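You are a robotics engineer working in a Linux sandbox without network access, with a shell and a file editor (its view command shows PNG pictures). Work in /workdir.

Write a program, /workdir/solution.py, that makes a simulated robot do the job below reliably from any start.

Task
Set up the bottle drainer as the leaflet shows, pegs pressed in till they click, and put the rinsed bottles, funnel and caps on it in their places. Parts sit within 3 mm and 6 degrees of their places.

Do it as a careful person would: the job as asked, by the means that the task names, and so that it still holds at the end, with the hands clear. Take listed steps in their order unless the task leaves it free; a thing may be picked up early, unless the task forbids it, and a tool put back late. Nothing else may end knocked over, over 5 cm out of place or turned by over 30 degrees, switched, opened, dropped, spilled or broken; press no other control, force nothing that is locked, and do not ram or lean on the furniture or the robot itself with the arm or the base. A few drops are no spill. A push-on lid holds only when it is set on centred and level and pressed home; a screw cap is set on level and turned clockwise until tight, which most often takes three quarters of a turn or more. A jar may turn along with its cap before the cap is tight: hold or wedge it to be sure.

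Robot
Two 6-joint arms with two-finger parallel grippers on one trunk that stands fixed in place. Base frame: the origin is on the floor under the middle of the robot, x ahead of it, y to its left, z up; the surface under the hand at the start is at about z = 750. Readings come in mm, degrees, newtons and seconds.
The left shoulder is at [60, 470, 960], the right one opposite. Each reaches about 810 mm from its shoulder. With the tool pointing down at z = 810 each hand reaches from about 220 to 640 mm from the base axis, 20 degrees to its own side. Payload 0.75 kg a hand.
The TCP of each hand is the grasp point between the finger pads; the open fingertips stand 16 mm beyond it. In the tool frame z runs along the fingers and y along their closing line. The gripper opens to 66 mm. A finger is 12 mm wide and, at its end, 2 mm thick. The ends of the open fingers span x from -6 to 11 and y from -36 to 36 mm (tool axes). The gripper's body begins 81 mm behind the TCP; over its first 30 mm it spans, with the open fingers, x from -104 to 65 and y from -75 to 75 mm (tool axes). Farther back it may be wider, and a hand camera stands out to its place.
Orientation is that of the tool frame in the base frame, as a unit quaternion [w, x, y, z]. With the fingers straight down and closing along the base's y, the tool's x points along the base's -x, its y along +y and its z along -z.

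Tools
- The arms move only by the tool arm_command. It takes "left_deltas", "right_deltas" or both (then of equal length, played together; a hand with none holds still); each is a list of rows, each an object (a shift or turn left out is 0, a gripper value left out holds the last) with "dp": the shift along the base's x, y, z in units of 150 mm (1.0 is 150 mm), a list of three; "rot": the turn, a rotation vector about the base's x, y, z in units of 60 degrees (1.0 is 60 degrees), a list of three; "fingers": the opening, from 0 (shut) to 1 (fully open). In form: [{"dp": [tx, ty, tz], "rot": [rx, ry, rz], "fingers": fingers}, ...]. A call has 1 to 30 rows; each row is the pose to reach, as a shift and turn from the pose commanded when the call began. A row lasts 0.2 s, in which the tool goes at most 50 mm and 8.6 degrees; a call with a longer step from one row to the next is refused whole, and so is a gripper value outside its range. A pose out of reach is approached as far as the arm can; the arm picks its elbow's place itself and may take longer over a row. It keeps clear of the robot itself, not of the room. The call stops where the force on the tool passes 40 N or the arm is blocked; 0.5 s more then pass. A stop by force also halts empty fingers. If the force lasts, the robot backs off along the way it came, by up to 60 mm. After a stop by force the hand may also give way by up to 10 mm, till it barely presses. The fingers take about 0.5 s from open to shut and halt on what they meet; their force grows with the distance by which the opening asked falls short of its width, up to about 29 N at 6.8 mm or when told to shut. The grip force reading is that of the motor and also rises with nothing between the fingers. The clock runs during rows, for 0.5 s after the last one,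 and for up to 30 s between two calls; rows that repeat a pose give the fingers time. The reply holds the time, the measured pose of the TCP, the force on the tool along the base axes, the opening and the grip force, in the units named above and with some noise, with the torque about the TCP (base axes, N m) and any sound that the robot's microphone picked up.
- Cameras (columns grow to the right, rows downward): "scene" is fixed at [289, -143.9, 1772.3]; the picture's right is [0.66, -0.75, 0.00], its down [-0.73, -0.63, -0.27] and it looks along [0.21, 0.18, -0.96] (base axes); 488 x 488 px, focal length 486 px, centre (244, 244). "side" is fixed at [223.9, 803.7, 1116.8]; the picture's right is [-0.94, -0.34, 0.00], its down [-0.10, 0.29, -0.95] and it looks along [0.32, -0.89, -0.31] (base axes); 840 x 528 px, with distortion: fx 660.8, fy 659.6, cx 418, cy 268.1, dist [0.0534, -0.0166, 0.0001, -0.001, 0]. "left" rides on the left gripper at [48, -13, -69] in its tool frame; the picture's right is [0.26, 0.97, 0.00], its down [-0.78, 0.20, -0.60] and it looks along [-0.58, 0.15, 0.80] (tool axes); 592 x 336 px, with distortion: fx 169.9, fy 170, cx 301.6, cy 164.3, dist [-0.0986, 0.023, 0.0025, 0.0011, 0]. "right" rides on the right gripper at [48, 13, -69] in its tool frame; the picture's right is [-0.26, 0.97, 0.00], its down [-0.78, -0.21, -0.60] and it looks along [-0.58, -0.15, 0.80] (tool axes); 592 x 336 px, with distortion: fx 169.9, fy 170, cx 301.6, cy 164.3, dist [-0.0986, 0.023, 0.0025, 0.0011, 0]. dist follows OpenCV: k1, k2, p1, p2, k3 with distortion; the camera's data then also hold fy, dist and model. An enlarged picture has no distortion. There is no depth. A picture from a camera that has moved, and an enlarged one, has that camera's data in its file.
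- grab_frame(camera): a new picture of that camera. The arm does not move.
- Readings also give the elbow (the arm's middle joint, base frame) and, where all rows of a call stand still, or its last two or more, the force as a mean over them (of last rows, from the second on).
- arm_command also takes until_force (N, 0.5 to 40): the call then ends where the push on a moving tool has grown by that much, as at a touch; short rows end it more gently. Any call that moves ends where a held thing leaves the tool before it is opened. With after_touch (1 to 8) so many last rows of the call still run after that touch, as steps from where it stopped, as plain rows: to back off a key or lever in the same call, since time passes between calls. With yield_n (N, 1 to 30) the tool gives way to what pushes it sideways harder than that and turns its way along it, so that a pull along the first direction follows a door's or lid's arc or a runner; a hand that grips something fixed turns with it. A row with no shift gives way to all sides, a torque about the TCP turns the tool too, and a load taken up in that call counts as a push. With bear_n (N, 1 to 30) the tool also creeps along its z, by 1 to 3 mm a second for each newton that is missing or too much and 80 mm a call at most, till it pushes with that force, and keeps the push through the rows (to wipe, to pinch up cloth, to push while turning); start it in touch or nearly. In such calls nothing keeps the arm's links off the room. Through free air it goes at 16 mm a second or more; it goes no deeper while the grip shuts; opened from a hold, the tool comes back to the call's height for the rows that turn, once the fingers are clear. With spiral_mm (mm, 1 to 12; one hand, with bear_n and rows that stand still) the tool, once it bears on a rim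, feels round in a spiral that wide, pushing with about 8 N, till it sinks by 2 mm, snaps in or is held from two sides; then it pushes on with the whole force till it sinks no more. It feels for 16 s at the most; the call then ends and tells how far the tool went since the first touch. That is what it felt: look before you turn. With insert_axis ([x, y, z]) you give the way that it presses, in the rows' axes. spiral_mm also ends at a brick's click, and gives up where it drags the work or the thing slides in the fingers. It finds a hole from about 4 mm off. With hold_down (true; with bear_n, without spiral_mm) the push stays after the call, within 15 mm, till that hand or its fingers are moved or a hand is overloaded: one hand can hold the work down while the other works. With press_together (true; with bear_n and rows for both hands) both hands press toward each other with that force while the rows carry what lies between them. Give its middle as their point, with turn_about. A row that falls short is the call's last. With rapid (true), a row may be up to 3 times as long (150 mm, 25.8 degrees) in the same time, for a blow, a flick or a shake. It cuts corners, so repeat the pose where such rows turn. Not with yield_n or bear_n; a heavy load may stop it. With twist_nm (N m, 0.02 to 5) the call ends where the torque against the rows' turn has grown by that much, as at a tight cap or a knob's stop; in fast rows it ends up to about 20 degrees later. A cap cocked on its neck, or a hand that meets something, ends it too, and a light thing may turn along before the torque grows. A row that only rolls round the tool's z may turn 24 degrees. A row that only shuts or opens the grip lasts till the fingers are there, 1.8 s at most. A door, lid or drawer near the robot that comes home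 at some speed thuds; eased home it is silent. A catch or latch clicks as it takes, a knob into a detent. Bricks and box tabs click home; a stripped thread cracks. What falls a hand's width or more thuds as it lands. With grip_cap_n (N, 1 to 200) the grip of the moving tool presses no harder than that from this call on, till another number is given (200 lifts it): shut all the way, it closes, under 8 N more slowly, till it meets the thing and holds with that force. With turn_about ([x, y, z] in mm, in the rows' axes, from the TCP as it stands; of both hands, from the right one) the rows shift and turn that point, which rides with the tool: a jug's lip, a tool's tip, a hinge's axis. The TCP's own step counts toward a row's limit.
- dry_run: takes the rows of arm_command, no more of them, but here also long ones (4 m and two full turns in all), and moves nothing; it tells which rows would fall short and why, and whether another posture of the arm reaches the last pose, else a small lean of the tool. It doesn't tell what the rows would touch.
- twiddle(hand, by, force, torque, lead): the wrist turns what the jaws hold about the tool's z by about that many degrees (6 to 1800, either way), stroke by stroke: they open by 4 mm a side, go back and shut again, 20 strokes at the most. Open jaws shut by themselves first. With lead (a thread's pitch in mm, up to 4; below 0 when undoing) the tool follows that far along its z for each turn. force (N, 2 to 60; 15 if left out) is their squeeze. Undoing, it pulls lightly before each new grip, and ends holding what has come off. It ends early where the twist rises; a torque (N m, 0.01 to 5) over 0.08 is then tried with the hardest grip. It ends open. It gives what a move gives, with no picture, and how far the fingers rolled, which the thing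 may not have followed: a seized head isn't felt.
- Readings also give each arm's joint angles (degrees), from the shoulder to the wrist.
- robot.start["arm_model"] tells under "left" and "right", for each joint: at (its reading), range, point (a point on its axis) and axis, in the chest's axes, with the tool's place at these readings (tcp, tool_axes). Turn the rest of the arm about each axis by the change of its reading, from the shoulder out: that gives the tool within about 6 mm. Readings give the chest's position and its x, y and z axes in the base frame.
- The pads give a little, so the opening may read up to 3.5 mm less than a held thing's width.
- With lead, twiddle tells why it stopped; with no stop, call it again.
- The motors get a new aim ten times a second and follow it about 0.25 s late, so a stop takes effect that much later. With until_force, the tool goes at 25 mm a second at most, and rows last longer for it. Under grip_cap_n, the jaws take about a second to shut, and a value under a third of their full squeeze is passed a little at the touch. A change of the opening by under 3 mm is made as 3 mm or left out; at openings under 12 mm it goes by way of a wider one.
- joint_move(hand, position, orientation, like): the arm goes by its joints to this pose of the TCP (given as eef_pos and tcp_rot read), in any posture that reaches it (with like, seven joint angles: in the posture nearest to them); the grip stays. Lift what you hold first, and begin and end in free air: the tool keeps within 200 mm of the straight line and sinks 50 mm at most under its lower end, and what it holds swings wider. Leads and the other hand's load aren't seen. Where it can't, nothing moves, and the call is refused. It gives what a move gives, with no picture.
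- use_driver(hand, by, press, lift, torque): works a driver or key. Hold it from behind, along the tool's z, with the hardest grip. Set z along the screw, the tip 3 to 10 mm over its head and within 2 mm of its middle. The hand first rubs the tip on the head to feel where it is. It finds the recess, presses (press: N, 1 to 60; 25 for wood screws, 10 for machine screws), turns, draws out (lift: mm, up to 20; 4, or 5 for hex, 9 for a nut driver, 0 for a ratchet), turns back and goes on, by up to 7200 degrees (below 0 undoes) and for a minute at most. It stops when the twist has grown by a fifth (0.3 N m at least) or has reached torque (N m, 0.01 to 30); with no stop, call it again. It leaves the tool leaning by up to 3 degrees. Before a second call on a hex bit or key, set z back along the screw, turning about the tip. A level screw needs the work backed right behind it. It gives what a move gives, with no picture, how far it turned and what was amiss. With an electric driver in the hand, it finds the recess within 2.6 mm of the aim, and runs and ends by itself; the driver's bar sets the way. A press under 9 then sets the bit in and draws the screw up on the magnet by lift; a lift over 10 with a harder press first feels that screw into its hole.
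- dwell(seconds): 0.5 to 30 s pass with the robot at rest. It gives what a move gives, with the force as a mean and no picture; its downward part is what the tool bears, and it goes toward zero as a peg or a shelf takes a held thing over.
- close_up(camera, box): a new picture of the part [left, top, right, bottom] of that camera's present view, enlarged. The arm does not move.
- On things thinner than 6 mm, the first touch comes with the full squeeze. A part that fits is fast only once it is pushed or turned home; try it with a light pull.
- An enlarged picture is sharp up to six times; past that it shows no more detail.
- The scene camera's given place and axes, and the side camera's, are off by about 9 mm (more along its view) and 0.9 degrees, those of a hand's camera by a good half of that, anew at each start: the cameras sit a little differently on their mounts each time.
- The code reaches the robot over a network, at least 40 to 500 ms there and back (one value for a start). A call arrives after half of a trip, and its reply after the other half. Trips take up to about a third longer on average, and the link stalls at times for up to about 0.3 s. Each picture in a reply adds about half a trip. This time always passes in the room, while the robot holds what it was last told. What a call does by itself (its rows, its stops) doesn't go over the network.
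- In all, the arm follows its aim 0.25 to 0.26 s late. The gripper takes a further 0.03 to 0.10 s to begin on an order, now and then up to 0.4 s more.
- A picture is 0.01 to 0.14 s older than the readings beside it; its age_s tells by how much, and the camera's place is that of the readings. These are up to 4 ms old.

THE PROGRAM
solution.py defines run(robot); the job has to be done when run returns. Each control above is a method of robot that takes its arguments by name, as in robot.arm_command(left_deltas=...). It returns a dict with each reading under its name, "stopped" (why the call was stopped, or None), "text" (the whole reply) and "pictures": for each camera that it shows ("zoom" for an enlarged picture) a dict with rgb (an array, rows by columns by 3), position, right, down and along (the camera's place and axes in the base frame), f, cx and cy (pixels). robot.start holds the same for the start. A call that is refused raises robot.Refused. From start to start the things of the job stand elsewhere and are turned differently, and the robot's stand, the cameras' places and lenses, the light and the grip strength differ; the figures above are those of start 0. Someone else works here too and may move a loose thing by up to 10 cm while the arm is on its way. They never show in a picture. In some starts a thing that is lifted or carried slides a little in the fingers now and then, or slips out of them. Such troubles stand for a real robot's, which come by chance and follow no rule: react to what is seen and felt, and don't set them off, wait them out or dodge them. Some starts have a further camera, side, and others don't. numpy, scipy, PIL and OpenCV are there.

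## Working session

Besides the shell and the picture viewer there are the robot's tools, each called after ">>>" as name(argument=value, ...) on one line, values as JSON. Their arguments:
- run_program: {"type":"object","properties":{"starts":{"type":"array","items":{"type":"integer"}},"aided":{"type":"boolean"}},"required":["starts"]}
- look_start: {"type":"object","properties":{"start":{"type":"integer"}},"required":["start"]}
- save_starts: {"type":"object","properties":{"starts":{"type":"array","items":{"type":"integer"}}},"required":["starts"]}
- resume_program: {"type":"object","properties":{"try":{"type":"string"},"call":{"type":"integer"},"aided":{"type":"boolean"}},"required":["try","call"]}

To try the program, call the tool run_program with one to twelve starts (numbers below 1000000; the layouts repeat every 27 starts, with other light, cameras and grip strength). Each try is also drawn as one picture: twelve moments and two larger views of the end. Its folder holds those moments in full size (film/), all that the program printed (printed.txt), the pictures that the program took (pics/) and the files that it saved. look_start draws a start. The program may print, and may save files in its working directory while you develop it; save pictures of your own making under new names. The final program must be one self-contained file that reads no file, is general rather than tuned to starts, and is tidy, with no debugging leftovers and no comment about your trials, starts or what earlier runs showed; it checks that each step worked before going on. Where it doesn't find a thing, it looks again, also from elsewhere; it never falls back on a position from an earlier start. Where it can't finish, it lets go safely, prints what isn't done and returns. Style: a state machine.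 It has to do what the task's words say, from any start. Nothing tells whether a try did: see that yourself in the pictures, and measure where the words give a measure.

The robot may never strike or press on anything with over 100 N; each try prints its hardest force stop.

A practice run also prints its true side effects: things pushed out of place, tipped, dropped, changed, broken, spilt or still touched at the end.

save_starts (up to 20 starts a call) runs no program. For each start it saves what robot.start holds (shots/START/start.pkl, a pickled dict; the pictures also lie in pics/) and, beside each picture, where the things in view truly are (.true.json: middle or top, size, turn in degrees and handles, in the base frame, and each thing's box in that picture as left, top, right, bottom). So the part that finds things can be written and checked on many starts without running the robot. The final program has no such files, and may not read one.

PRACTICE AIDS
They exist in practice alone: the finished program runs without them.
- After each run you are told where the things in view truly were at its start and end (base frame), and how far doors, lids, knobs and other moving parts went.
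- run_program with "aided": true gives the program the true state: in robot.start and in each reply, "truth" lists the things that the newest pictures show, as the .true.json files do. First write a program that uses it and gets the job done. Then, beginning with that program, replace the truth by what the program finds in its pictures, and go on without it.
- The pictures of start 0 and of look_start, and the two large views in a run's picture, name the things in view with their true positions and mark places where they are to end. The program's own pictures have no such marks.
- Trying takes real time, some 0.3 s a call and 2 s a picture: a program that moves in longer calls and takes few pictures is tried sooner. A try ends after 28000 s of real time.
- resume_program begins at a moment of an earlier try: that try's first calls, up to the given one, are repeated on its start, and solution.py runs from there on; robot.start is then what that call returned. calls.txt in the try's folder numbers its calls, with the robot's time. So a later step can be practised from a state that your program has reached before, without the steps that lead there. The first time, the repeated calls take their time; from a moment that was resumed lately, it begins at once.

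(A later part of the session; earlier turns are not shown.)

```bash
cd /workdir; cat src/a_geometry.py src/b_shapes.py
```

```text
"""Sets up the bottle drainer and loads it with the bottles, the funnel and the caps.

Lengths are in mm and angles in degrees. Poses are 4x4 matrices, or stacks of them.
"""
import copy
from collections import namedtuple

import cv2
import numpy as np
from scipy.optimize import least_squares
from scipy.spatial.distance import cdist
from scipy.spatial.transform import Rotation

X, Y, Z = 0, 1, 2


class Trouble(Exception):
    """A step did not work."""


# ---------------------------------------------------------------- geometry

def shift(*offset):
    offset = np.asarray(offset[0] if len(offset) == 1 else offset, float)
    pose = np.zeros(offset.shape[:-1] + (4, 4)) + np.eye(4)
    pose[..., :3, 3] = offset
    return pose


def spin(axis, degrees):
    angle, i, j = np.radians(degrees), (axis + 1) % 3, (axis + 2) % 3
    pose = np.zeros(np.shape(angle) + (4, 4)) + np.eye(4)
    pose[..., i, i] = pose[..., j, j] = np.cos(angle)
    pose[..., j, i], pose[..., i, j] = np.sin(angle), -np.sin(angle)
    return pose


def twist(vector):
    """The pose for a shift and a rotation vector."""
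    vector = np.array(vector, float)
    pose = shift(vector[..., :3])
    turns = Rotation.from_rotvec(vector[..., 3:].reshape(-1, 3), degrees=True)
    pose[..., :3, :3] = turns.as_matrix().reshape(pose.shape[:-2] + (3, 3))
    return pose


def untwist(pose):
    turns = Rotation.from_matrix(pose[..., :3, :3].reshape(-1, 3, 3)).as_rotvec(degrees=True)
    return np.concatenate([at(pose), turns.reshape(at(pose).shape)], -1)


def inv(pose):
    return np.linalg.inv(pose)


def at(pose):
    return pose[..., :3, 3]


def carry(pose, points):
    return np.asarray(points, float) @ np.swapaxes(pose[..., :3, :3], -1, -2) + at(pose)[..., None, :]


def norm(vectors):
    return np.linalg.norm(vectors, axis=-1)


def change(first, second):
    """Shift and turn from one pose to another, along the world's axes."""
    step = untwist(second @ inv(first))
    step[..., :3] = at(second) - at(first)
    return step


def moved(pose, step):
    step = np.asarray(step, float)
    return shift(at(pose)) @ twist(step) @ shift(-at(pose)) @ pose


def between(first, second, count):
    return moved(first, np.linspace(0, 1, count + 1)[1:, None] * change(first, second))


def yaw(pose):
    return np.degrees(np.arctan2(pose[1, 0], pose[0, 0]))


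def level(pose, height):
    return shift(pose[0, 3], pose[1, 3], height) @ spin(Z, yaw(pose))


def aimed(heading, tilt, roll=0.0):
    """A tool attitude: fingers tilted from straight down toward a heading."""
    return spin(Z, heading) @ spin(Y, 180.0 - np.asarray(tilt)) @ spin(Z, roll)


def ramp(value, low, high):
    return np.clip((value - low) / (high - low), 0, 1)


def grid(*axes):
    return np.stack(np.meshgrid(*axes, indexing='ij'), -1).reshape(-1, len(axes)).astype(float)


# ---------------------------------------------------------------- the things

TABLE, DECK, TRAY = 750.0, 770.5, 754.0
HUES = {'teal': (180, 16, .2), 'green': (108, 30, .17), 'orange': (21.5, 7, .36), 'pink': (347, 15, .2),
        'purple': (277, 28, .15), 'yellow': (46.5, 8, .46), 'red': (7, 12, .3), 'blue': (220, 14, .2)}


def likeness(rgb, colour):
    """How well white-balanced pixels match a colour, from 0 to 1."""
    hue, strength, value = np.moveaxis(cv2.cvtColor(rgb, cv2.COLOR_RGB2HSV), -1, 0)
    if colour == 'white':
        return ramp(strength, .34, .22) * ramp(value, .42, .56)
    if colour == 'pale':
        return ramp(strength, .45, .3) * (.6 * ramp(value, .16, .28) + .4 * ramp(value, .5, .8))
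    if colour == 'grey':
        return ramp(strength, .36, .2) * ramp(value, .1, .18) * ramp(value, .82, .68)
    if colour == 'black':
        return ramp(strength, .42, .3) * ramp(value, .55, .42)
    middle, width, pale = HUES[colour]
    off = np.abs((hue - middle + 180) % 360 - 180)
    return ramp(off, 1.3 * width, .7 * width) * ramp(strength, pale - .06, pale + .06) * ramp(value, .1, .18)


class Solid:
    """A box whose upright edges are rounded, as an obstacle."""

    def __init__(self, pose, half, radius=0.0):
        self.pose, self.half, self.radius = pose, np.array(half, float), radius

    def placed(self, pose):
        return Solid(pose @ self.pose, self.half, self.radius)

    def distance(self, points):
        over = np.abs((points - at(self.pose)) @ self.pose[:3, :3]) - self.half
        x, y, z = over[..., X] + self.radius, over[..., Y] + self.radius, over[..., Z]
        side = np.hypot(np.maximum(x, 0), np.maximum(y, 0)) + np.minimum(np.maximum(x, y), 0) - self.radius
        return np.hypot(np.maximum(side, 0), np.maximum(z, 0)) + np.minimum(np.maximum(side, z), 0)


def block(xs, ys, zs):
    limits = np.array([xs, ys, zs], float)
    return Solid(shift(limits.mean(1)), (limits[:, 1] - limits[:, 0]) / 2)


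def open_box(x, y, wall, low, floor, rim):
    solids = [block((-x, x), (-y, y), (low, floor))]
    for way in (1, -1):
        solids.append(block(sorted((way * x, way * (x - wall))), (-y, y), (low, rim)))
        solids.append(block((-x, x), sorted((way * y, way * (y - wall))), (low, rim)))
    return solids


class Piece:
    """A convex body, given by cross-sections (height, half depth, half width, squareness)."""

    def __init__(self, sections, y=0.0):
        angle = np.radians(np.arange(0, 360, 7.5))
        circle = np.c_[np.cos(angle), np.sin(angle)]
        rings = [np.c_[circle / np.linalg.norm(circle, power, axis=1)[:, None] * [a, b] + [0, y], z + 0 * angle]
                 for z, a, b, power in sections]
        self.corners = np.concatenate(rings)
        self.solids, self.balls = [], []
        for low, high in zip(sections, sections[1:]):
            cuts = np.linspace(low, high, 2 + int(abs(high[2] - low[2]) // 7))
            for (z0, a0, b0, _), (z1, a1, b1, power) in zip(cuts, cuts[1:]):
                a, b = max(a0, a1), max(b0, b1)
                self.solids.append(Solid(shift(0, y, (z0 + z1) / 2), (a, b, (z1 - z0) / 2), a * min(1, 2.2 / power)))
        heights, depths, widths = np.array(sections, float).T[:3]
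        for z in np.linspace(heights[0], heights[-1], 2 + int(np.ptp(heights) // 7)):
            a, b = np.interp(z, heights, depths), np.interp(z, heights, widths)
            size = min(a, 4.0)
            count = 1 if b < 6 else int(b // 2) + 4
            turn = np.arange(count) * 2 * np.pi / count
            size = a if count == 1 else size
            height = np.clip(z, heights[0] + size, max(heights[-1] - size, heights[0] + size))
            self.balls += [((a - size) * np.cos(t), y + (b - size) * np.sin(t), height, size) for t in turn]


class Slab:
    """A box. Unless it is whole, it is recognised by its top face."""

    def __init__(self, half_x, half_y, low, high, whole=False):
        xs, ys = np.linspace(-half_x, half_x, 9), np.linspace(-half_y, half_y, 13)
        zs = [low, high] if whole else [high]
        self.corners = np.r_[grid(xs, ys[[0, -1]], zs), grid(xs[[0, -1]], ys, zs)]
        self.solids = [block((-half_x, half_x), (-half_y, half_y), (low, high))]
        self.balls = grid([5 - half_x, half_x - 5], np.linspace(5 - half_y, half_y - 5, 21), [low + 5], [5])


def turned(*profile, y=0.0):
    return Piece([(z, radius, radius, 2) for z, radius in profile], y)


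class Shape:
    """A thing's form. Its z points up when it is in its place; turns are those that leave it the same.

    marks are level edges within its contour: points, and directions from the light side to the dark one.
    """

    def __init__(self, kind, pieces, turns, width=0.0, marks=None):
        self.kind, self.pieces, self.width, self.marks = kind, pieces, width, marks
        self.size_doubt = {'bottle': .015, 'cap': .015, 'funnel': .01, 'peg': .01, 'rail': .005}.get(kind, 0)
        self.turns = spin(Z, np.arange(turns) * 360.0 / turns)
        self.round, self.soft = turns > 2, kind in ('bottle', 'cap')
        self.solids = [solid for piece in pieces for solid in piece.solids]
        self.balls = np.concatenate([piece.balls for piece in pieces])
        self.corners = np.concatenate([piece.corners for piece in pieces])
        self.top = self.corners[:, Z].max()
        self.middle = (self.corners.min(0) + self.corners.max(0)) / 2

    def apart(self, first, second):
        """How far the thing's surface moves at most from one pose to another."""
        return norm(carry(first, self.corners) - carry(second, self.corners)).max()

    def labelled(self, points):
        """Which of some points on the surface a label may cover."""
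        return ((self.kind == 'bottle') & (points[:, Z] > 32) & (points[:, Z] < self.top - 9)
                & (np.abs(points[:, Y]) < .4 * self.width))


def ring_marks(centre, radius, way, count=16):
    out = spin(Z, np.arange(count) * 360 / count)[:, :3, X]
    return np.c_[centre + radius * out, way * out]


def peg(length):
    return Shape('peg', [turned((-12, 2.8), (-10, 3.9), (0, 3.9)), turned((0, 8), (3, 8), (6.5, 4.6)),
                         turned((6, 4.6), (length - 4.5, 4.6), (length, 2.7))], 24, 9)


def bottle(length, depth, width):
    a, b = depth / 2, width / 2
    body = Piece([(12.4, 11.5, 11.5, 2), (18.7, a - 1, b - 3.6, 2.3), (27, a, b, 2.7),
                  (length - 2, a, b, 2.7), (length, a - 2, b - 2, 2.7)])
    return Shape('bottle', [turned((0, 11.5), (13, 11.5)), body], 2, width)


def deck_marks():
    """The edges of the print on the deck."""
    rings = [ring_marks(hole, radius, way) for hole in HOLES for radius, way in ((10.2, -1), (8, 1), (4.4, -1))]
    lines = [grid(np.linspace(-32, 80, 10), [y - 2 * way], [0], [0], [way], [0])
             for y in np.outer([1, -1], [27.8, 41, 54.2]).ravel() for way in (1, -1)]
    return np.concatenate(rings + lines)


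def rail_marks():
    """The long edges of the rail's top."""
    return np.concatenate([grid([16.8 * way], np.arange(-105, 106, 5), [RAIL_HEIGHT], [way], [0], [0])
                           for way in (1, -1)])


HOLES = grid([58, -8], [82, 0, -82], [0])
STUDS = [88.0, 44.0, 0.0, -44.0, -88.0]
TROUGH_X, TROUGH_DEPTH, RAIL_HEIGHT = -70.0, 8.0, 16.0
DRAINER = Shape('drainer', [Slab(98.2, 128.2, 0, 5)], 1, 11, deck_marks())
LONG_PEG, SHORT_PEG = peg(132), peg(96)
BIG_BOTTLE, SMALL_BOTTLE = bottle(121, 34.4, 48), bottle(85, 31.4, 40)
FUNNEL = Shape('funnel', [turned((0, 28.5), (6, 28.5), (38, 9)), turned((37, 9), (66, 9))], 24, 18)
CAP = Shape('cap', [turned((0, 14.7), (16.5, 14.7), (18, 13.3))], 24, 29.5, ring_marks([0, 0, 18], 13.3, 1, 56))
RAIL = Shape('rail', [Slab(16.8, 109.8, 0, RAIL_HEIGHT, whole=True)]
             + [turned((16, 7), (26, 7), (29, 5), y=y) for y in STUDS], 2, 14, rail_marks())
HOLDER = Shape('holder', [Slab(13, 118, -16, 0)], 2)
PARTS_TRAY = Shape('tray', [Slab(104, 131, -12, 0)], 2)
BOTTLE_TRAY = Shape('tray', [Slab(154, 123, -12, 0)], 2)
TRAY_RIM, HOLDER_TOP, MOUTH_HEIGHT = 766.0, 770.0, 14.0


class Thing:
    """A part of the job.

    place is where it belongs on the deck, on top of base, and seat where it was put there. While it is loose,
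    pose is where it lies, and slot a peg's spot along the holder.
    """

    def __init__(self, name, shape, colour, place, base=None):
        self.name, self.shape, self.colour, self.place, self.base = name, shape, colour, place, base
        self.pose = self.seat = self.slot = None
        self.done = self.clicked = self.relayed = self.fallen = False
        self.tries = 0

    def miss(self):
        """How far the seat is from the place, in mm and in degrees."""
        off = inv(self.place) @ self.seat
        ends = np.outer([0, self.shape.top], [0, 0, 1])
        turn = np.degrees(np.arccos(min(off[Z, Z], 1)))
        if not self.shape.round:
            turn = norm(untwist(off @ self.shape.turns)[:, 3:]).min()
        return norm(carry(off, ends) - ends).max(), turn

    def within(self, limits):
        return bool(np.less(self.miss(), limits).all())


def leaflet():
    """The parts in the order of the leaflet."""
    sides = 'left', 'middle', 'right'
    back = [Thing(f'{side} long peg', LONG_PEG, 'teal', shift(hole)) for side, hole in zip(sides, HOLES[:3])]
    front = [Thing(f'{side} short peg', SHORT_PEG, 'grey', shift(hole)) for side, hole in zip(sides, HOLES[3:])]
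    for k, thing in enumerate(back + front):
        thing.slot = 100.0 - 40 * k
    rail = Thing('cap rail', RAIL, 'teal', shift(TROUGH_X, 0, -TROUGH_DEPTH))
    things = back + [rail] + front + [Thing('funnel', FUNNEL, 'red', back[1].place, back[1])]
    for colour, shape, base in (('green', BIG_BOTTLE, back[2]), ('pink', BIG_BOTTLE, back[0]),
                                ('purple', SMALL_BOTTLE, front[1]), ('orange', SMALL_BOTTLE, front[0]),
                                ('yellow', SMALL_BOTTLE, front[2])):
        things.append(Thing(f'{colour} bottle', shape, colour, base.place @ shift(0, 0, MOUTH_HEIGHT), base))
    return things + [Thing(f'cap {k + 1}', CAP, 'pale', rail.place @ shift(0, y, RAIL_HEIGHT), rail)
                     for k, y in enumerate(STUDS)]
```

```bash
cd /workdir/dev; grep -v "fit#\|steer\|creep\|settle\|reply" ../runs/025_start103/trace.txt | cut -c1-170 | head -70
```

```text
[376 519] == survey funnel  cpu 1
[382 524]   found funnel? green bottle[605 228 771] pink bottle[608 303 771] purple bottle[448 157 770] orange bottle[450 232 770] yellow bottle[452 307 770] cap 1[ 403 -
[382 524] == seek funnel  cpu 6
[387 537] == fetch funnel  cpu 9
[387 537]     plan cost 6.5 right h56 tilt90 head165 roll180 passing
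[392 551]     gripped right 16.3 N 33.4
[393 553] == relay funnel right h55 tilt90 head165 roll180 cpu 10
[399 579] == fetch funnel  cpu 20
[399 579]     plan cost 2.2 right h60 tilt50 head165 roll0 
[402 588] TROUBLE fetch funnel the funnel is not where it was
[402 588] == recover funnel  cpu 21
[406 590] == survey funnel  cpu 21
[413 598]   found funnel[ 446 -244  787] green bottle[605 227 771] pink bottle[608 303 771] purple bottle[448 157 770] orange bottle[450 232 770] yellow bottle[452 307 77
[413 598] == seek funnel  cpu 34
[448 678] TROUBLE seek funnel the funnel is not to be seen
[448 678] == recover funnel  cpu 62
[452 683] == survey funnel  cpu 63
[459 691]   found funnel[ 446 -244  787] green bottle[605 227 771] pink bottle[608 303 771] purple bottle[448 157 770] orange bottle[450 232 770] yellow bottle[452 307 77
[459 691] == seek funnel  cpu 77
[494 781] TROUBLE seek funnel the funnel is not to be seen
[494 781] == recover funnel  cpu 105
[498 786] == survey funnel  cpu 106
[505 795]   found funnel[ 446 -244  787] green bottle[605 227 771] pink bottle[608 303 771] purple bottle[448 157 770] orange bottle[450 232 770] yellow bottle[452 307 77
[505 795] == seek funnel  cpu 115
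[540 870] TROUBLE seek funnel the funnel is not to be seen
[540 870] == recover funnel  cpu 140
[544 875] == survey funnel  cpu 140
[551 883]   found funnel[ 446 -244  787] green bottle[605 227 771] pink bottle[608 303 771] purple bottle[448 157 770] orange bottle[450 232 770] yellow bottle[452 307 77
[551 883] == seek funnel  cpu 159
[581 966] == fetch funnel  cpu 182
[581 966]     plan cost 2.0 right h60 tilt50 head180 roll0 
[587 981]     gripped right 16.6 N 32.5
[588 982] == align funnel right h61 tilt50 head180 roll0 cpu 183
[595 1004]   measure slide 0.8 offset [ -1.1   1.4 152.6] top [-0.4  1.1] turn [0.2 0.6 0.1]
[599 1005]   measure slide 0.2 offset [ -0.4  -0.7 137.7] top [-0.2 -0.4] turn [-0.3  0.2  0.3]
[599 1005] == lower funnel right h61 tilt50 head-0 roll0 cpu 187
[602 1013] == set_down funnel right h61 tilt50 head-0 roll0 cpu 187
[603 1014] == let_go funnel right h61 tilt50 head-0 roll0 cpu 187
[605 1017] == check funnel  cpu 187
[608 1017]     seated funnel sup 0.88/323 [ 0.2  0.8 -0.9  0.   0.2 -0. ]
[608 1017]   seat [ 0.16  0.78 -0.87  0.01  0.2  -0.  ] miss [1.22 0.2 ]
[608 1017] == fetch green bottle  cpu 187
[608 1017]     plan cost 5.1 left h48 tilt70 head-174 roll180 passing
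[613 1027]     gripped left 45.3 N 12.2
[614 1028] == hand_over green bottle left h45 tilt70 head-174 roll180 cpu 188
[624 1058]     gripped right 44.5 N 12.8
[626 1062] == align green bottle right h107 tilt45 head5 roll0 cpu 192
[631 1071]   measure slide 1.9 offset [  1.2  -0.9 140. ] top [-0.4  0.3] turn [-0.6 -0.7  2.1]
[635 1073]   measure slide 0.4 offset [ -0.    0.9 129. ] top [0.6 0.5] turn [0.2 0.3 0.8]
[635 1073] == lower green bottle right h106 tilt44 head4 roll0 cpu 193
[639 1075]   measure slide 0.3 offset [  0.   -0.6 104. ] top [ 0.1 -0.4] turn [-0.1  0.1  0.1]
[641 1080] == set_down green bottle right h106 tilt45 head3 roll0 cpu 193
[648 1084]   measure slide 1.1 offset [0.5 0.2 3.3] top [0.1 0. ] turn [ 0.1 -0.2 -0.5]
[648 1084] == let_go green bottle right h106 tilt44 head4 roll0 cpu 193
[650 1088] == check green bottle  cpu 193
[653 1088]     seated green bottle sup 0.96/311 [ 1.4 -0.   0.2  0.1 -0.4 -2. ]
[653 1088]   seat [ 1.36 -0.04  0.19  0.07 -0.42 -1.97] miss [1.38 2.01]
[653 1088] == fetch pink bottle  cpu 193
[653 1088]     plan cost 2.1 left h95 tilt75 head-174 roll0 
[659 1102]     gripped left 45.3 N 12.9
[660 1104] == align pink bottle left h92 tilt75 head-174 roll0 cpu 193
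[667 1121]   measure slide 4.2 offset [  5.    0.3 138.2] top [0.9 0.2] turn [ 0.2 -1.9 -2.4]
[671 1123]   measure slide 0.6 offset [  0.3   0.5 128.1] top [0.1 0.3] turn [ 0.1 -0.1 -1. ]
[671 1123] == lower pink bottle left h93 tilt73 head9 roll0 cpu 194
[675 1125]   measure slide 0.2 offset [ -1.3   0.  104.5] top [-0.7  0.2] turn [-0.1  0.3 -0.1]
[677 1131] == set_down pink bottle left h93 tilt73 head9 roll0 cpu 195
[687 1138]   measure slide 0.3 offset [ 0.  -0.5  1. ] top [ 0.  -0.2] turn [-0.1  0.  -0.2]
[687 1138] == let_go pink bottle left h93 tilt73 head9 roll0 cpu 195
[689 1141] == check pink bottle  cpu 195
[692 1141]     seated pink bottle sup 0.91/405 [ 0.8  0.6 -1.4  0.2 -0.4  0.2]
```

View /workdir/runs/025_start103/film.png

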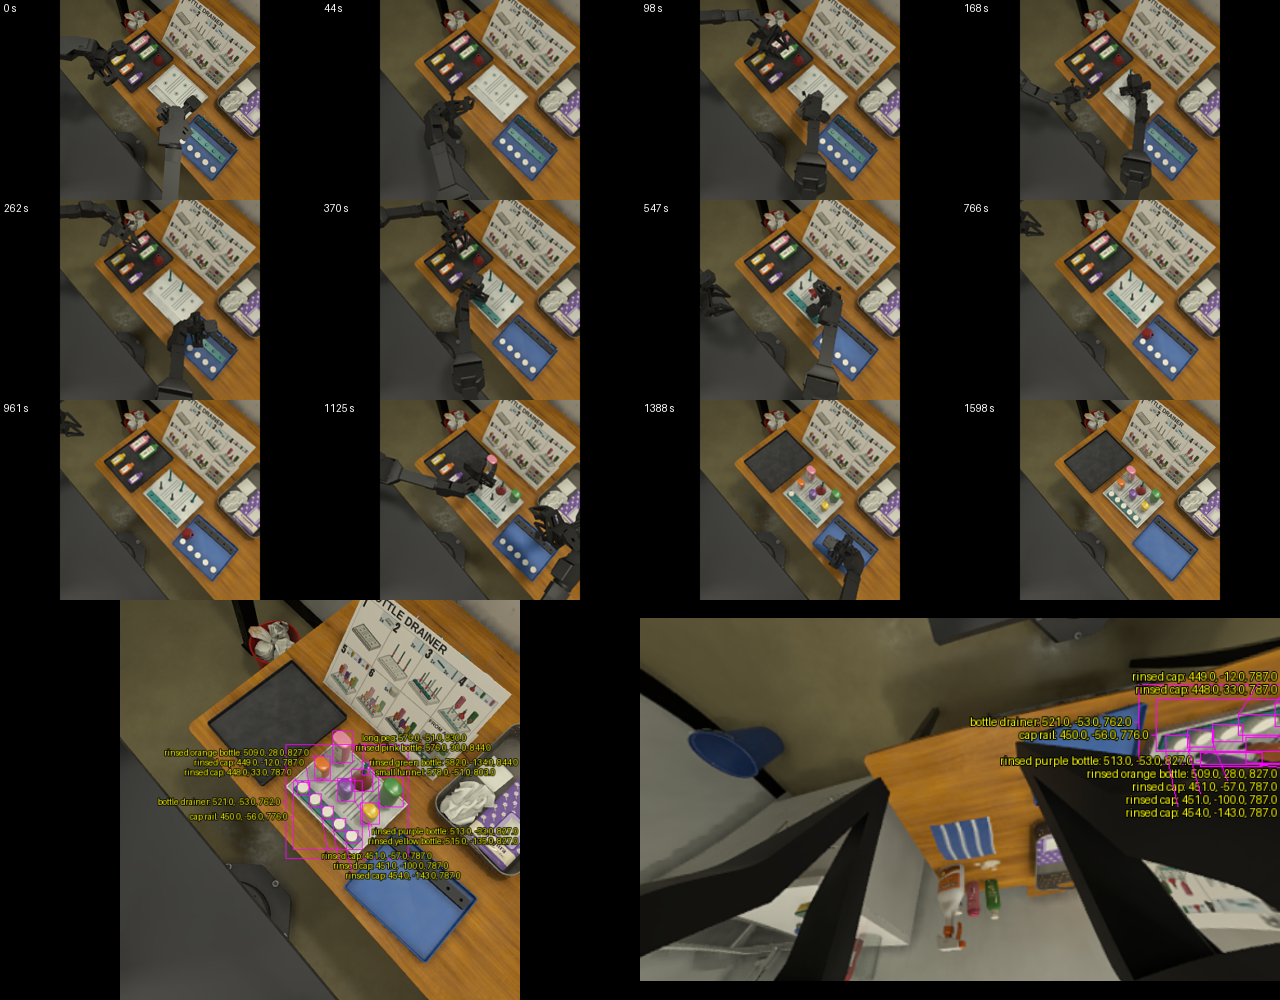

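```bash
cd /workdir; cat src/c_vision.py src/f_eyes.py
```

```text
# ---------------------------------------------------------------- seeing

def camera_pose(picture):
    pose = shift(picture['position'])
    pose[:3, :3] = Rotation.from_matrix(np.transpose([picture[k] for k in ('right', 'down', 'along')])).as_matrix()
    return pose


def lens(picture):
    return np.array([[picture['f'], 0, picture['cx'] - .5],
                     [0, picture.get('fy', picture['f']), picture['cy'] - .5], [0, 0, 1]])


class View:
    """A white-balanced picture without distortion, and where it was taken from.

    clear is the depth up to which nothing is in the way of each pixel. doubt tells how far the view may show a
    thing from where other views have it, in mm and degrees.
    """
    doubt = 0.0, 0.0

    def __init__(self, picture, pose, white):
        self.lens, self.pose, rgb = lens(picture), pose, picture['rgb']
        if 'dist' in picture:
            rgb = cv2.undistort(rgb, self.lens, np.array(picture['dist'], float))
        self.raw = rgb
        self.rgb = (rgb / np.asarray(white)).astype(np.float32)
        self.size = np.array(rgb.shape[1::-1])
        self.clear = np.full(rgb.shape[:2], np.inf, np.float32)

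    def project(self, points):
        """Pixels and depths of points in the world."""
        local = (points - at(self.pose)) @ self.pose[:3, :3]
        depth = np.maximum(local[..., Z], 1e-3)
        return (local @ self.lens.T)[..., :2] / depth[..., None], depth

    def back(self, pixels, height):
        """Where the rays through some pixels meet a level plane."""
        rays = np.c_[pixels, np.ones(len(pixels))] @ (self.pose[:3, :3] @ inv(self.lens)).T
        return at(self.pose) + rays * ((height - self.pose[2, 3]) / rays[:, Z])[:, None]

    def sample(self, pixels, image=None):
        pixels = np.clip(pixels, -1e4, 1e4).astype(np.float32)
        return cv2.remap(self.rgb if image is None else image, pixels[..., 0], pixels[..., 1], cv2.INTER_LINEAR)

    def paint(self, mask, corners):
        pixels, depth = self.project(corners)
        if (depth > 12).sum() > 2:
            hull = cv2.convexHull(np.round(pixels[depth > 12] * 16).astype(np.int32))
            cv2.fillConvexPoly(mask, hull, 1, shift=4)

    def silhouette(self, shape, pose):
        mask = np.zeros(self.clear.shape, np.uint8)
        for piece in shape.pieces:
            self.paint(mask, carry(pose, piece.corners))
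        return mask

    def masked(self, cover, margin):
        view = copy.copy(self)
        view.clear = np.where(cv2.dilate(cover, np.ones((margin, margin))), 0, self.clear)
        return view

    def hide_balls(self, balls):
        pixels, depth = self.project(balls[:, :3])
        for k in np.argsort(balls[:, 3] - depth):
            (column, row), far, radius = pixels[k], depth[k], balls[k, 3]
            if far > 2 * radius + 12 and max(abs(column), abs(row)) < 1e4:
                size = int(self.lens[0, 0] * radius / far) + 1
                cv2.circle(self.clear, (int(column), int(row)), size, far - radius - 3, -1)

    def shows(self, pixels, depth):
        inside = (pixels > 4).all(-1) & (pixels < self.size - 5).all(-1) & (depth > 20)
        column, row = np.clip(pixels, 0, self.size - 1).astype(int).T
        return inside & (depth < self.clear[row, column])


def around(shape, pose, margin):
    """Points that enclose a thing."""
    box = grid(*np.transpose([shape.corners.min(0), shape.corners.max(0)]))
    return (carry(pose, box)[:, None] + margin * np.r_[np.eye(3), -np.eye(3)]).reshape(-1, 3)


def outline(view, shape, pose, with_marks, floor=0.0):
    """Points on a thing's visible contour above a floor (in its own frame), and their normals in the picture."""
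    points, ahead, hulls = [], [], []
    for piece in shape.pieces:
        pixels, depth = view.project(carry(pose, piece.corners))
        pixels, corners = pixels[depth > 12].astype(np.float32), piece.corners[depth > 12]
        if len(corners) < 3:
            continue
        order = cv2.convexHull(pixels, clockwise=False, returnPoints=False)[:, 0]
        loop = corners[np.r_[order, order[0]]]
        length = np.r_[0, np.cumsum(norm(np.diff(loop, axis=0)))]
        along = np.arange(.5, length[-1] - .5, max(1.5, length[-1] / 160))
        points.append(np.transpose([np.interp(along, length, c) for c in loop.T]))
        ahead.append(np.transpose([np.interp(along + .5, length, c) - np.interp(along - .5, length, c)
                                   for c in loop.T]))
    if not points:
        return np.zeros((0, 3)), np.zeros((0, 2))
    points, ahead = np.concatenate(points), np.concatenate(ahead)
    contour = len(points)
    if with_marks and shape.marks is not None:
        eye = at(inv(pose) @ view.pose) - shape.marks[:, :3]
        facing = (eye * shape.marks[:, 3:]).sum(1) > .1 * norm(eye)
        marks = shape.marks[(eye[:, Z] > 0) & (facing | (shape is DRAINER))]
        points, ahead = np.r_[points, marks[:, :3]], np.r_[ahead, np.cross(marks[:, 3:], [0, 0, 1])]
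    pixels, depth = view.project(carry(pose, points))
    tangent = view.project(carry(pose, points + .3 * ahead))[0] - pixels
    normals = tangent[:, ::-1] * [1, -1] / np.maximum(norm(tangent), 1e-9)[:, None]
    covered = view.sample((pixels + 2 * normals)[None], view.silhouette(shape, pose))[0] > 0
    covered[contour:] = False
    keep = view.shows(pixels, depth) & ~covered & (carry(pose, points)[:, Z] > floor)
    return points[keep], normals[keep]


def find_edges(view, pixels, normals, reach, colour, lenience):
    """Looks along each normal for the edge of a colour: its offset in pixels, how sure it is, and the colour inside.

    lenience is what an edge of another colour counts, as at a label, a highlight or a shadow.
    """
    steps = np.arange(-24, 25)
    step = np.maximum(reach / 19, .3)
    lines = pixels[:, None] + (step[:, None] * steps)[..., None] * normals[:, None]
    along = (normals[:, ::-1] * [1, -1] * (.7 + 2 * step[:, None]))[:, None]
    rgb = sum(view.sample(lines + way * along) for way in (-1, 0, 1)) / 3
    alike = cv2.blur(likeness(rgb, colour), (5, 1))
    smooth = cv2.GaussianBlur(rgb, (5, 1), 1.1)
    middle = np.arange(5, 44)
    inner, outer = smooth[:, middle - 2], smooth[:, middle + 2]
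    contrast = norm(inner - outer)
    peak = np.zeros(contrast.shape, bool)
    peak[:, 1:-1] = (contrast[:, 1:-1] >= contrast[:, :-2]) & (contrast[:, 1:-1] > contrast[:, 2:])
    if colour == 'white':
        peak &= inner.min(-1) > outer.min(-1) - .12
    offsets = step[:, None] * steps[middle]
    inside, outside = alike[:, middle - 4], alike[:, middle + 4]
    score = peak * contrast / (contrast + .1) * (inside + lenience[:, None] * (1 - inside)) * (1 - .55 * outside)
    best = np.clip((score * np.exp(-.7 * (offsets / np.maximum(reach, 1.5)[:, None]) ** 2)).argmax(1), 1, 37)
    rows = np.arange(len(best))
    before, top, after = (contrast[rows, best + k] for k in (-1, 0, 1))
    fine = np.clip((before - after) / (2 * (before - 2 * top + after) - 1e-9), -.5, .5)
    return offsets[rows, best] + fine * step, score[rows, best], alike[:, 6]


Edges = namedtuple('Edges', 'view share points normals found sure scale inside')


class Fit:
    """Moves a thing's model till its contour lies on the edges in some views.

    spread tells how far the guess may be off along and about the axes of the frame `about`. Each view may have the
    thing a little elsewhere, most of all along its line of sight. pose is what they agree on and last what the last
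    view makes of it. support is the share of the visible contour that was found, in which long straight stretches
    count less; it is nil where the contour does not hold the thing's colour.
    """

    def __init__(self, views, shape, colour, guess, spread, about=None, reach=6.0, squeeze=np.eye(4), floor=0.0):
        middle = carry(guess, [shape.middle])[0]
        about = shift(middle) if about is None else about
        self.shape, self.colour, self.floor = shape, colour, floor
        self.place = lambda step: about @ twist(step) @ inv(about) @ guess @ squeeze
        shares = np.zeros((len(views), 6, len(views) + 1, 7))
        for k, view in enumerate(views):
            shares[k, :, 0, :6] = np.diag(spread)
            shares[k, :, k + 1, :6] = np.diag(np.repeat(view.doubt, 3))
            shares[k, :3, k + 1, 6] = shape.size_doubt * (middle - at(view.pose)) @ about[:3, :3]
        shares = shares.reshape(len(views), 6, -1)
        self.step, reaches = np.zeros(shares.shape[-1]), [reach]
        while reaches[-1] > 1.3:
            reaches.append(reaches[-1] * .6)
        for reach in [reach] + reaches + reaches[-1:]:
            edges = list(filter(None, (self.edges(view, share, reach) for view, share in zip(views, shares))))
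            for _ in range(4):
                hits = self.improve(edges)
        self.seen, self.support = len(hits), 0.0
        if edges:
            weights = np.concatenate([(np.abs(edge.normals @ edge.normals.T) > .9).sum(1) ** -.5 for edge in edges])
            filled = np.concatenate([edge.inside for edge in edges]).mean()
            self.support = np.average(hits, weights=weights) * ramp(filled, .15, .35)
        self.doubts = shares[0] @ inv(self.information) @ shares[0].T
        poses = self.place([spread * self.step[:6], shares[-1, :, :-1] @ self.step[:-1]]) @ inv(squeeze)
        self.pose, self.last = poses @ spin(Z, -yaw(inv(guess) @ poses[0]) * shape.round)

    def edges(self, view, share, reach):
        pose, near = self.place(share @ self.step), reach < 3
        points, normals = outline(view, self.shape, pose, near, self.floor)
        keep = near | ~self.shape.labelled(points)
        points, normals = points[keep], normals[keep]
        if not len(points):
            return None
        pixels, depth = view.project(carry(pose, points))
        reach = reach * view.lens[0, 0] / depth
        lenience = np.where(self.shape.labelled(points), 1, .3 * near)
        offsets, sure, inside = find_edges(view, pixels, normals, reach, self.colour, lenience)
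        found = pixels + offsets[:, None] * normals
        return Edges(view, share, points, normals, found, sure, np.maximum(reach / 3, .5), inside)

    def improve(self, edges):
        """One step toward the edges; tells which points of the contour lie on one."""
        hits, self.information, pull = [], np.eye(len(self.step)), self.step.copy()
        for view, share, points, normals, found, sure, scale, _ in edges:
            poses = self.place(share @ self.step + np.r_[np.zeros((1, 6)), .01 * np.eye(6)])
            misses = ((view.project(carry(poses, points))[0] - found) * normals).sum(-1)
            slope = share.T @ (misses[1:] - misses[0]) / .01
            weight = ramp(sure, .1, .5) / (1 + (misses[0] / scale) ** 2) / (scale + .5) ** 2
            self.information += (slope * weight) @ slope.T
            pull += (slope * weight) @ misses[0]
            hits += list((sure > .15) & (np.abs(misses[0]) < 1.5 * scale + .3))
        self.step = self.step - np.linalg.solve(self.information, pull)
        return hits


def best_of(fits, merit, enough):
    """The best of some fits, which are made only till one is beyond doubt."""
    best = next(fits)
    while merit(best) < enough and (fit := next(fits, None)):
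        best = max(best, fit, key=merit)
    return best


def spot(view, shape, colour, attitudes, middle, half, count=1):
    """Template search on a level plane: the best resting poses of a thing within a rectangle."""
    pitch = max(1.0, shape.top / 60, np.ptp(shape.corners[:, Y]) / 90)
    margin = norm(shape.corners - shape.middle).max() * 1.2 + 10
    found, alike = [], likeness(view.rgb, colour) * np.isinf(view.clear)
    for attitude in attitudes:
        centre = carry(attitude, [shape.middle])[0]
        pose = shift(middle[X] - centre[X], middle[Y] - centre[Y], 0) @ attitude

        def plan(reach):
            xs, ys = (pitch * np.arange(-int(r / pitch), int(r / pitch) + 1) for r in reach)
            points = grid(middle[X] + xs, middle[Y] + ys, [centre[Z]])
            return view.project(points)[0].reshape(len(xs), len(ys), 2)
        inside = view.sample(plan([margin, margin]), view.silhouette(shape, pose).astype(np.float32))
        band = cv2.dilate(inside, np.ones((9, 9))) - inside
        template = inside / max(inside.sum(), 1) - .7 * band / max(band.sum(), 1)
        scores = cv2.matchTemplate(view.sample(plan(np.add(half, margin)), alike), template, cv2.TM_CCORR)
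        for _ in range(count):
            cell = np.array(np.unravel_index(scores.argmax(), scores.shape))
            offset = (cell - (np.array(scores.shape) - 1) / 2) * pitch
            found.append((float(scores.max()), shift(*offset, 0) @ pose))
            cv2.circle(scores, (int(cell[1]), int(cell[0])), int(22 / pitch), -1, -1)
    return sorted(found, key=lambda hit: -hit[0])


def hunt(views, shape, colour, space):
    """Search in any attitude: poses among some points in which all views have a thing filled with its colour."""
    chance = np.random.default_rng(0)
    images = [(likeness(view.rgb, colour) - .4) * np.isinf(view.clear) for view in views]
    probes = chance.uniform(shape.corners.min(0) - 8, shape.corners.max(0) + 8, (20000, 3))
    depth = np.min([solid.distance(probes) for solid in shape.solids], 0)
    probes = np.r_[probes[np.abs(depth + 3) < 2][:80], probes[np.abs(depth - 5.5) < 2.5][:80]] - shape.middle

    def alike(points):
        return sum(view.sample(view.project(points)[0], image) for view, image in zip(views, images))

    def merit(poses):
        return alike(carry(poses, probes)) @ np.repeat([1, -.7], 80)
    space = space[:len(space) // 64 * 64]
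    seeds = space[np.argsort(-alike(space.reshape(-1, 64, 3)).ravel() + .2 * chance.random(len(space)))[:1500]]
    poses = np.repeat(shift(seeds), 16, 0)
    poses[:, :3, :3] = Rotation.random(len(poses), 0).as_matrix()
    poses = poses @ shift(-probes[chance.integers(80, size=len(poses))])
    poses = poses[np.argsort(-merit(poses))[:60]]
    for scale in np.geomspace(7, .7, 10):
        steps = twist(chance.normal(size=(60, 6)) * scale * [1, 1, 1, 3, 3, 3] * chance.random((60, 1)) ** .5)
        tried = poses[:, None] @ steps
        poses = tried[np.arange(len(poses)), merit(tried.reshape(-1, 4, 4)).reshape(len(poses), -1).argmax(1)]
    poses = poses[np.argsort(-merit(poses))] @ shift(-shape.middle)
    ends = carry(poses, np.outer([0, shape.top], [0, 0, 1])).reshape(-1, 6)
    return poses[~np.tril(cdist(ends, ends) < 15, -1).any(1)]


def whiteness(view, deck):
    """A camera's colour of white, from the deck."""
    points = carry(deck, grid(np.arange(-90, 90, 3), np.arange(-120, 120, 3), [0]))
    pixels, depth = view.project(points)
    rgb = view.sample(pixels[view.shows(pixels, depth)][None], view.raw)[0].astype(float)
    bright = np.percentile(rgb[:, 1], 70)
    plain = rgb[(rgb.max(1) < 250) & (rgb.min(1) > .65 * rgb.max(1)) & (rgb[:, 1] > .55 * bright)]
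    return bright * (np.median(plain / plain[:, 1:2], 0) if len(plain) > 30 else np.array([1, 1, .9]))


# ---------------------------------------------------------------- looking

RESTING = [8, 8, .8, .4, .4, 5]         # how far a guess may be off: along and about x, y and z
LEANING = [8, 8, 5, 6, 6, 6]
UNMOVED = [2, 2, 2, 3, 3, 3]
STEADY = [1, .7, 1, .7, 1, 1]
IN_HAND = [4, 1, 4, 1.5, 5, 3]
SLIPPED = [8, 1, 8, 3, 8, 5]
SEATED = [3, 3, 2, 3, 3, 5]
LEANING_ONLY = [.2, .2, .2, 2, 2, .1]
SUNK = {'peg': 1.3, 'rail': 0}          # up to what height over its floor a thing's contour does not show
SURE = .65                              # the support of a fit that has found its thing
ARMS_APART = 2, .6                      # by how much the two arms may disagree, in mm and degrees
FLAT = [3, 3, .5, .03, .03, 1]          # the deck in the scene camera, in the idle hand's and in the working hand's
ASKEW = [3, 3, 1.5, .3, .3, 1]
CLOSE_BY = [2, 2, 1.5, .25, .25, .3]
WORKPLACE = (480, -50), (190, 200)      # the middle and half size of where the drainer may stand
REGIONS = {'left': ((-260, 160), (90, 480)), 'middle': ((-260, 160), (-200, 200)), 'right': ((-270, 140), (-480, -90))}


class Eyes:
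    """Takes pictures and finds things in them."""

    def __init__(self, robot, arms, room):
        self.robot, self.arms, self.room = robot, {arm.name: arm for arm in arms}, room
        self.scene = camera_pose(robot.start['pictures']['scene'])
        self.white = {camera: np.array([212., 212., 192.]) for camera in ('scene', 'left', 'right')}

    def look(self, camera, points, whole=False):
        """A view of some points, enlarged as far as they allow; the arms are masked out."""
        pose = self.scene if camera == 'scene' else self.arms[camera].camera()
        first = self.robot.start['pictures'][camera]
        size, local = np.array(first['rgb'].shape[1::-1]), carry(inv(pose), points)
        local[:, Z] = np.maximum(local[:, Z], np.abs(local[:, :2]).max(1) / 2)
        pixels = cv2.projectPoints(local, np.zeros(3), np.zeros(3), lens(first), first.get('dist'))[0][:, 0]
        low, high = np.clip(pixels.min(0) - 8, 0, size), np.clip(pixels.max(0) + 8, 0, size)
        half = size * max(((high - low) / size).max(), 1 / 6) / 2
        if whole or half[X] > .42 * size[X]:
            picture = self.robot.grab_frame(camera=camera)['pictures'][camera]
        else:
            middle = np.clip((low + high) / 2, half + .01, size - half - .01)
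            picture = self.robot.close_up(camera=camera, box=[*middle - half, *middle + half])['pictures']['zoom']
        view = View(picture, pose, self.white[camera])
        view.camera = camera
        view.hide_balls(np.concatenate([arm.balls(load=False) + [0, 0, 0, 1.5 if arm.name == camera else 4]
                                        for arm in self.arms.values()]))
        return view

    def without_clutter(self, view, thing=None, point=None, deck=None):
        """The view with the other things masked out, or those that may cover a thing at a point or blend with it."""
        cover = np.zeros(view.clear.shape, np.uint8)
        for other in self.room.things:
            pose = self.room.pose(other, deck)
            if pose is not None and (thing is None or other not in (thing, thing.base)):
                middle = carry(pose, [other.shape.middle])[0]
                if (point is None or other.colour == thing.colour
                        or norm(middle - at(view.pose)) < norm(point - at(view.pose))):
                    cover |= view.silhouette(other.shape, pose)
        return view.masked(cover, 5)

    def fit(self, views, thing, guess, spread, reach=6.0):
        """Fits a thing; where a hand holds it, spread is along that tool's axes."""
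        middle, about, squeeze = carry(guess, [thing.shape.middle])[0], None, np.eye(4)
        for arm in self.arms.values():
            if arm.held is thing:
                about, squeeze = arm.tool(), arm.squeeze(thing.shape, guess)
        views = [self.without_clutter(view, thing, middle) for view in views]
        floor = self.room.floor(middle) + SUNK[thing.shape.kind] if thing.shape.kind in SUNK else 0
        return Fit(views, thing.shape, thing.colour, guess, spread, about, reach, squeeze, floor)

    def best_fit(self, views, thing, starts):
        """Fits a thing from one start after the other; near the first it is likelier to be."""
        def merit(fit):
            return fit.support * ramp(fit.seen, 0, 40) - .15 * ramp(thing.shape.apart(fit.pose, starts[0][0]), 1, 6)
        return best_of((self.fit(views, thing, *start) for start in starts), merit, .85)

    def fit_loose(self, views, thing, guess, spread=RESTING):
        nearby = [(shift(offset) @ guess, spread, 3.5) for offset in grid([0, -6, 6], [0, -6, 6], [0])]
        return self.best_fit(views, thing, [(guess, np.minimum(spread, UNMOVED), 3), (guess, spread, 6)] + nearby
                             + [(guess, LEANING, 9)])

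    def fit_seated(self, views, thing):
        """Fits a thing on the drainer; a peg that is home can only lean."""
        pose = self.room.pose(thing)
        if thing.clicked:
            views = [self.without_clutter(view, thing, at(pose)) for view in views]
            return Fit(views, thing.shape, thing.colour, pose, LEANING_ONLY, pose, 4, floor=DECK + SUNK['peg'])
        return self.fit_loose(views, thing, pose, SEATED)

    def fit_held(self, views, arm, spread=IN_HAND):
        """Fits what a hand holds, also where it has swung or slid between the fingers."""
        swung = [(arm.tool() @ spin(Y, swing) @ arm.grip, SLIPPED, 13) for swing in (0, 10, -10, 22, -22, 36, -36)]
        return self.best_fit(views, arm.held, [(arm.load(), spread, 1 + spread[X]), (arm.load(), IN_HAND, 3)] + swung)

    def fit_deck(self, view, guess, spread, reach):
        return Fit([self.without_clutter(view, deck=guess)], DRAINER, 'white', guess, spread, guess, reach)

    def search_deck(self, view, known, middle, half, turns, spread):
        """Finds the drainer in a view: where it was known to be, or else within a rectangle."""
        hits = spot(view, DRAINER, 'white', shift(0, 0, DECK) @ spin(Z, turns), middle, half)
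        if not any(thing.seat is not None for thing in self.room.things):
            self.white[view.camera] = whiteness(view, hits[0][1])
            view.rgb = (view.raw / self.white[view.camera]).astype(np.float32)
        shakes = np.random.default_rng(0).normal(0, np.multiply(spread, [.25, .25, .7, 1, 1, .6]), (16, 6))
        guesses = [] if known is None else [known]
        guesses += [pose @ shake for shake in [np.eye(4), *twist(shakes)] for _, pose in hits[:3]]
        return best_of((self.fit_deck(view, pose, spread, 12) for pose in guesses), lambda fit: fit.support, .92)

    def find_drainer(self, camera):
        """Whether a camera finds the drainer; the scene camera's first sight of it also levels that camera."""
        room, first = self.room, self.room.deck is None
        middle, half = WORKPLACE if first else (room.centre - [45, 0], (75, 130))
        view = self.look(camera, grid([240, 740], [-340, 250], [TABLE]))
        tilted = first or camera != 'scene'
        free = np.array([1, 1, tilted, tilted, tilted, 1]) + .03
        turns = np.arange(-24, 25, 4) + (0 if first else yaw(room.deck))
        fit = self.search_deck(view, room.deck, middle, half, turns, free * [15, 15, 12, 1, 1, 4])
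        fit = self.fit_deck(self.look(camera, around(DRAINER, fit.pose, 15)), fit.pose, free * [5, 5, 9, 1, 1, 2], 4)
        if fit.support < .75 or fit.seen < 80:
            return False
        room.deck = level(fit.pose, DECK)
        if first:
            room.centre = at(room.deck)[:2]
            self.scene = room.deck @ inv(fit.pose) @ self.scene if camera == 'scene' else self.scene
        return True

    def bounds(self, name):
        return np.array(REGIONS[name], float) + self.room.centre[:, None]

    def region(self, name, camera='scene'):
        """A view of a part of the table, with its middle and half size."""
        limits = self.bounds(name)
        return self.look(camera, grid(*limits, [TABLE, TABLE + 60])), limits.mean(1), np.ptp(limits, axis=1) / 2 - 20

    def find_tray(self, region, shape, colour):
        view, middle, half = region
        hits = spot(view, shape, colour, shift(0, 0, TRAY_RIM) @ spin(Z, np.arange(-12, 13, 3)), middle, half)
        fits = [Fit([view], shape, colour, pose, [8, 8, 2, .4, .4, 6], reach=5) for _, pose in hits[:3]]
        pose = max(fits, key=lambda fit: fit.support).pose
        self.room.add_tray(shape, pose)
        return pose

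    def search(self, regions, thing, fallen, enough):
        """The pose of a thing in some regions, on a spot where nothing known lies; None if it is not there."""
        shape, fits = thing.shape, []
        for view, middle, half in regions:
            rests = shift(0, 0, TRAY) @ attitudes(shape, fallen)
            hits = spot(self.without_clutter(view), shape, thing.colour, rests, middle, half, 3)
            for score, pose in hits[:12 if fallen else 6]:
                centre = carry(pose, [shape.middle])
                seen = view.back(view.project(centre)[0], centre[0, Z] + self.room.floor(centre[0]) - TRAY)
                if score > .15:
                    fits.append(self.fit([view], thing, shift((seen - centre)[0]) @ pose, RESTING, reach=5))
        fits = [fit for fit in fits if fit.seen > 40 and fit.support > enough]
        return max(fits, key=lambda fit: fit.support).pose if fits else None

    def find_trays(self, regions):
        """Puts the trays and the pegs' holder in the room; gives the poses of the parts tray and the holder."""
        self.room.trays = []
        self.find_tray(regions['left'], BOTTLE_TRAY, 'black')
        tray = self.find_tray(regions['right'], PARTS_TRAY, 'blue')
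        holder = level(tray, HOLDER_TOP) @ shift(69, 0, 0)
        holder = level(Fit([regions['right'][0]], HOLDER, 'black', holder, RESTING).pose, HOLDER_TOP)
        self.room.trays += [solid.placed(holder) for solid in HOLDER.solids]
        return tray, holder

    def find_parts(self):
        """Finds whatever is neither in its place nor in a hand: as it was laid out, or as it has fallen."""
        room, regions = self.room, {name: self.region(name) for name in REGIONS}
        tray, holder = self.find_trays(regions)
        held = [arm.held for arm in self.arms.values()]
        loose_things = [thing for thing in room.things if thing.seat is None and thing not in held]
        for thing in loose_things:
            thing.pose = None if thing.slot is None else holder @ shift(0, thing.slot, 0)
            if thing.tries and thing.pose is None:
                fit = self.fit_loose(regions['middle'][:1], thing, room.deck @ thing.place, SEATED)
                thing.seat = inv(room.deck) @ fit.pose if fit.support > .75 and fit.seen > 30 else None
        for fallen, enough in ((False, .75), (True, .75), (True, .6)):
            for thing in loose_things:
                if room.pose(thing) is None and (fallen or thing.shape.kind != 'peg'):
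                    names = regions if fallen else ['right' if thing.shape in (CAP, RAIL) else 'left']
                    thing.pose = self.search([regions[name] for name in names], thing, fallen, enough)
                    thing.fallen = fallen
        if not room.backdrop:
            room.add_backdrop(tray)

    def find_fallen(self, thing, spot, guess):
        """The pose of a thing near a spot, from three cameras, however it lies or leans; None if it is not there."""
        space = np.r_[spot[:2], TABLE] + grid(*[np.arange(-150, 151, 4)] * 2, np.arange(4, 140, 4))
        views = [self.look(camera, space[::997]) for camera in ('scene', 'left', 'right')]
        for view in views:
            view.doubt = ARMS_APART

        def fits():
            if guess is not None:
                yield self.fit(views, thing, guess, RESTING, 5)
            leaning = hunt([self.without_clutter(view) for view in views], thing.shape, thing.colour, space)
            for view in views:
                lying = self.search([(view, spot[:2], (150, 150))], thing, True, .6)
                if lying is not None:
                    yield self.fit(views, thing, lying, RESTING, 5)
            for pose in leaning[:10]:
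                yield self.fit(views, thing, pose, LEANING, 5)
        fit = best_of(fits(), lambda fit: fit.support * ramp(fit.seen, 0, 80), .88)
        return fit.pose if fit.support * ramp(fit.seen, 0, 80) > .72 else None

    def compare(self, arm, thing, pose):
        """Three cameras' views of a thing near the deck, shifted so that they agree on where the deck is."""
        room, found = self.room, False
        points = np.r_[around(DRAINER, room.deck, 0), around(thing.shape, pose, 5)]
        height = carry(pose, [thing.shape.middle])[0, Z] - DECK
        views = [self.look(camera, points, camera == arm.name) for camera in ('scene', arm.partner.name, arm.name)]
        for view, spread, least in zip(views, (FLAT, ASKEW, CLOSE_BY), (60, 60, 80)):
            fit = self.fit_deck(view.masked(view.silhouette(thing.shape, pose), 15), room.deck, spread, 2 * spread[X])
            own = view.camera == arm.name
            if fit.seen > least and fit.support > .75:
                if not found and (view.camera == 'scene' or norm(at(fit.pose) - at(room.deck)) > 3):
                    room.deck = level(fit.pose, DECK)
                view.pose, found = room.deck @ inv(fit.pose) @ view.pose, True
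                view.doubt = (.5, .15) if own else (.5 + .007 * height, .5)
            else:
                view.doubt = (.8, .25) if own else ARMS_APART
        if not found:
            raise Trouble('the drainer is not where it was')
        return views
```

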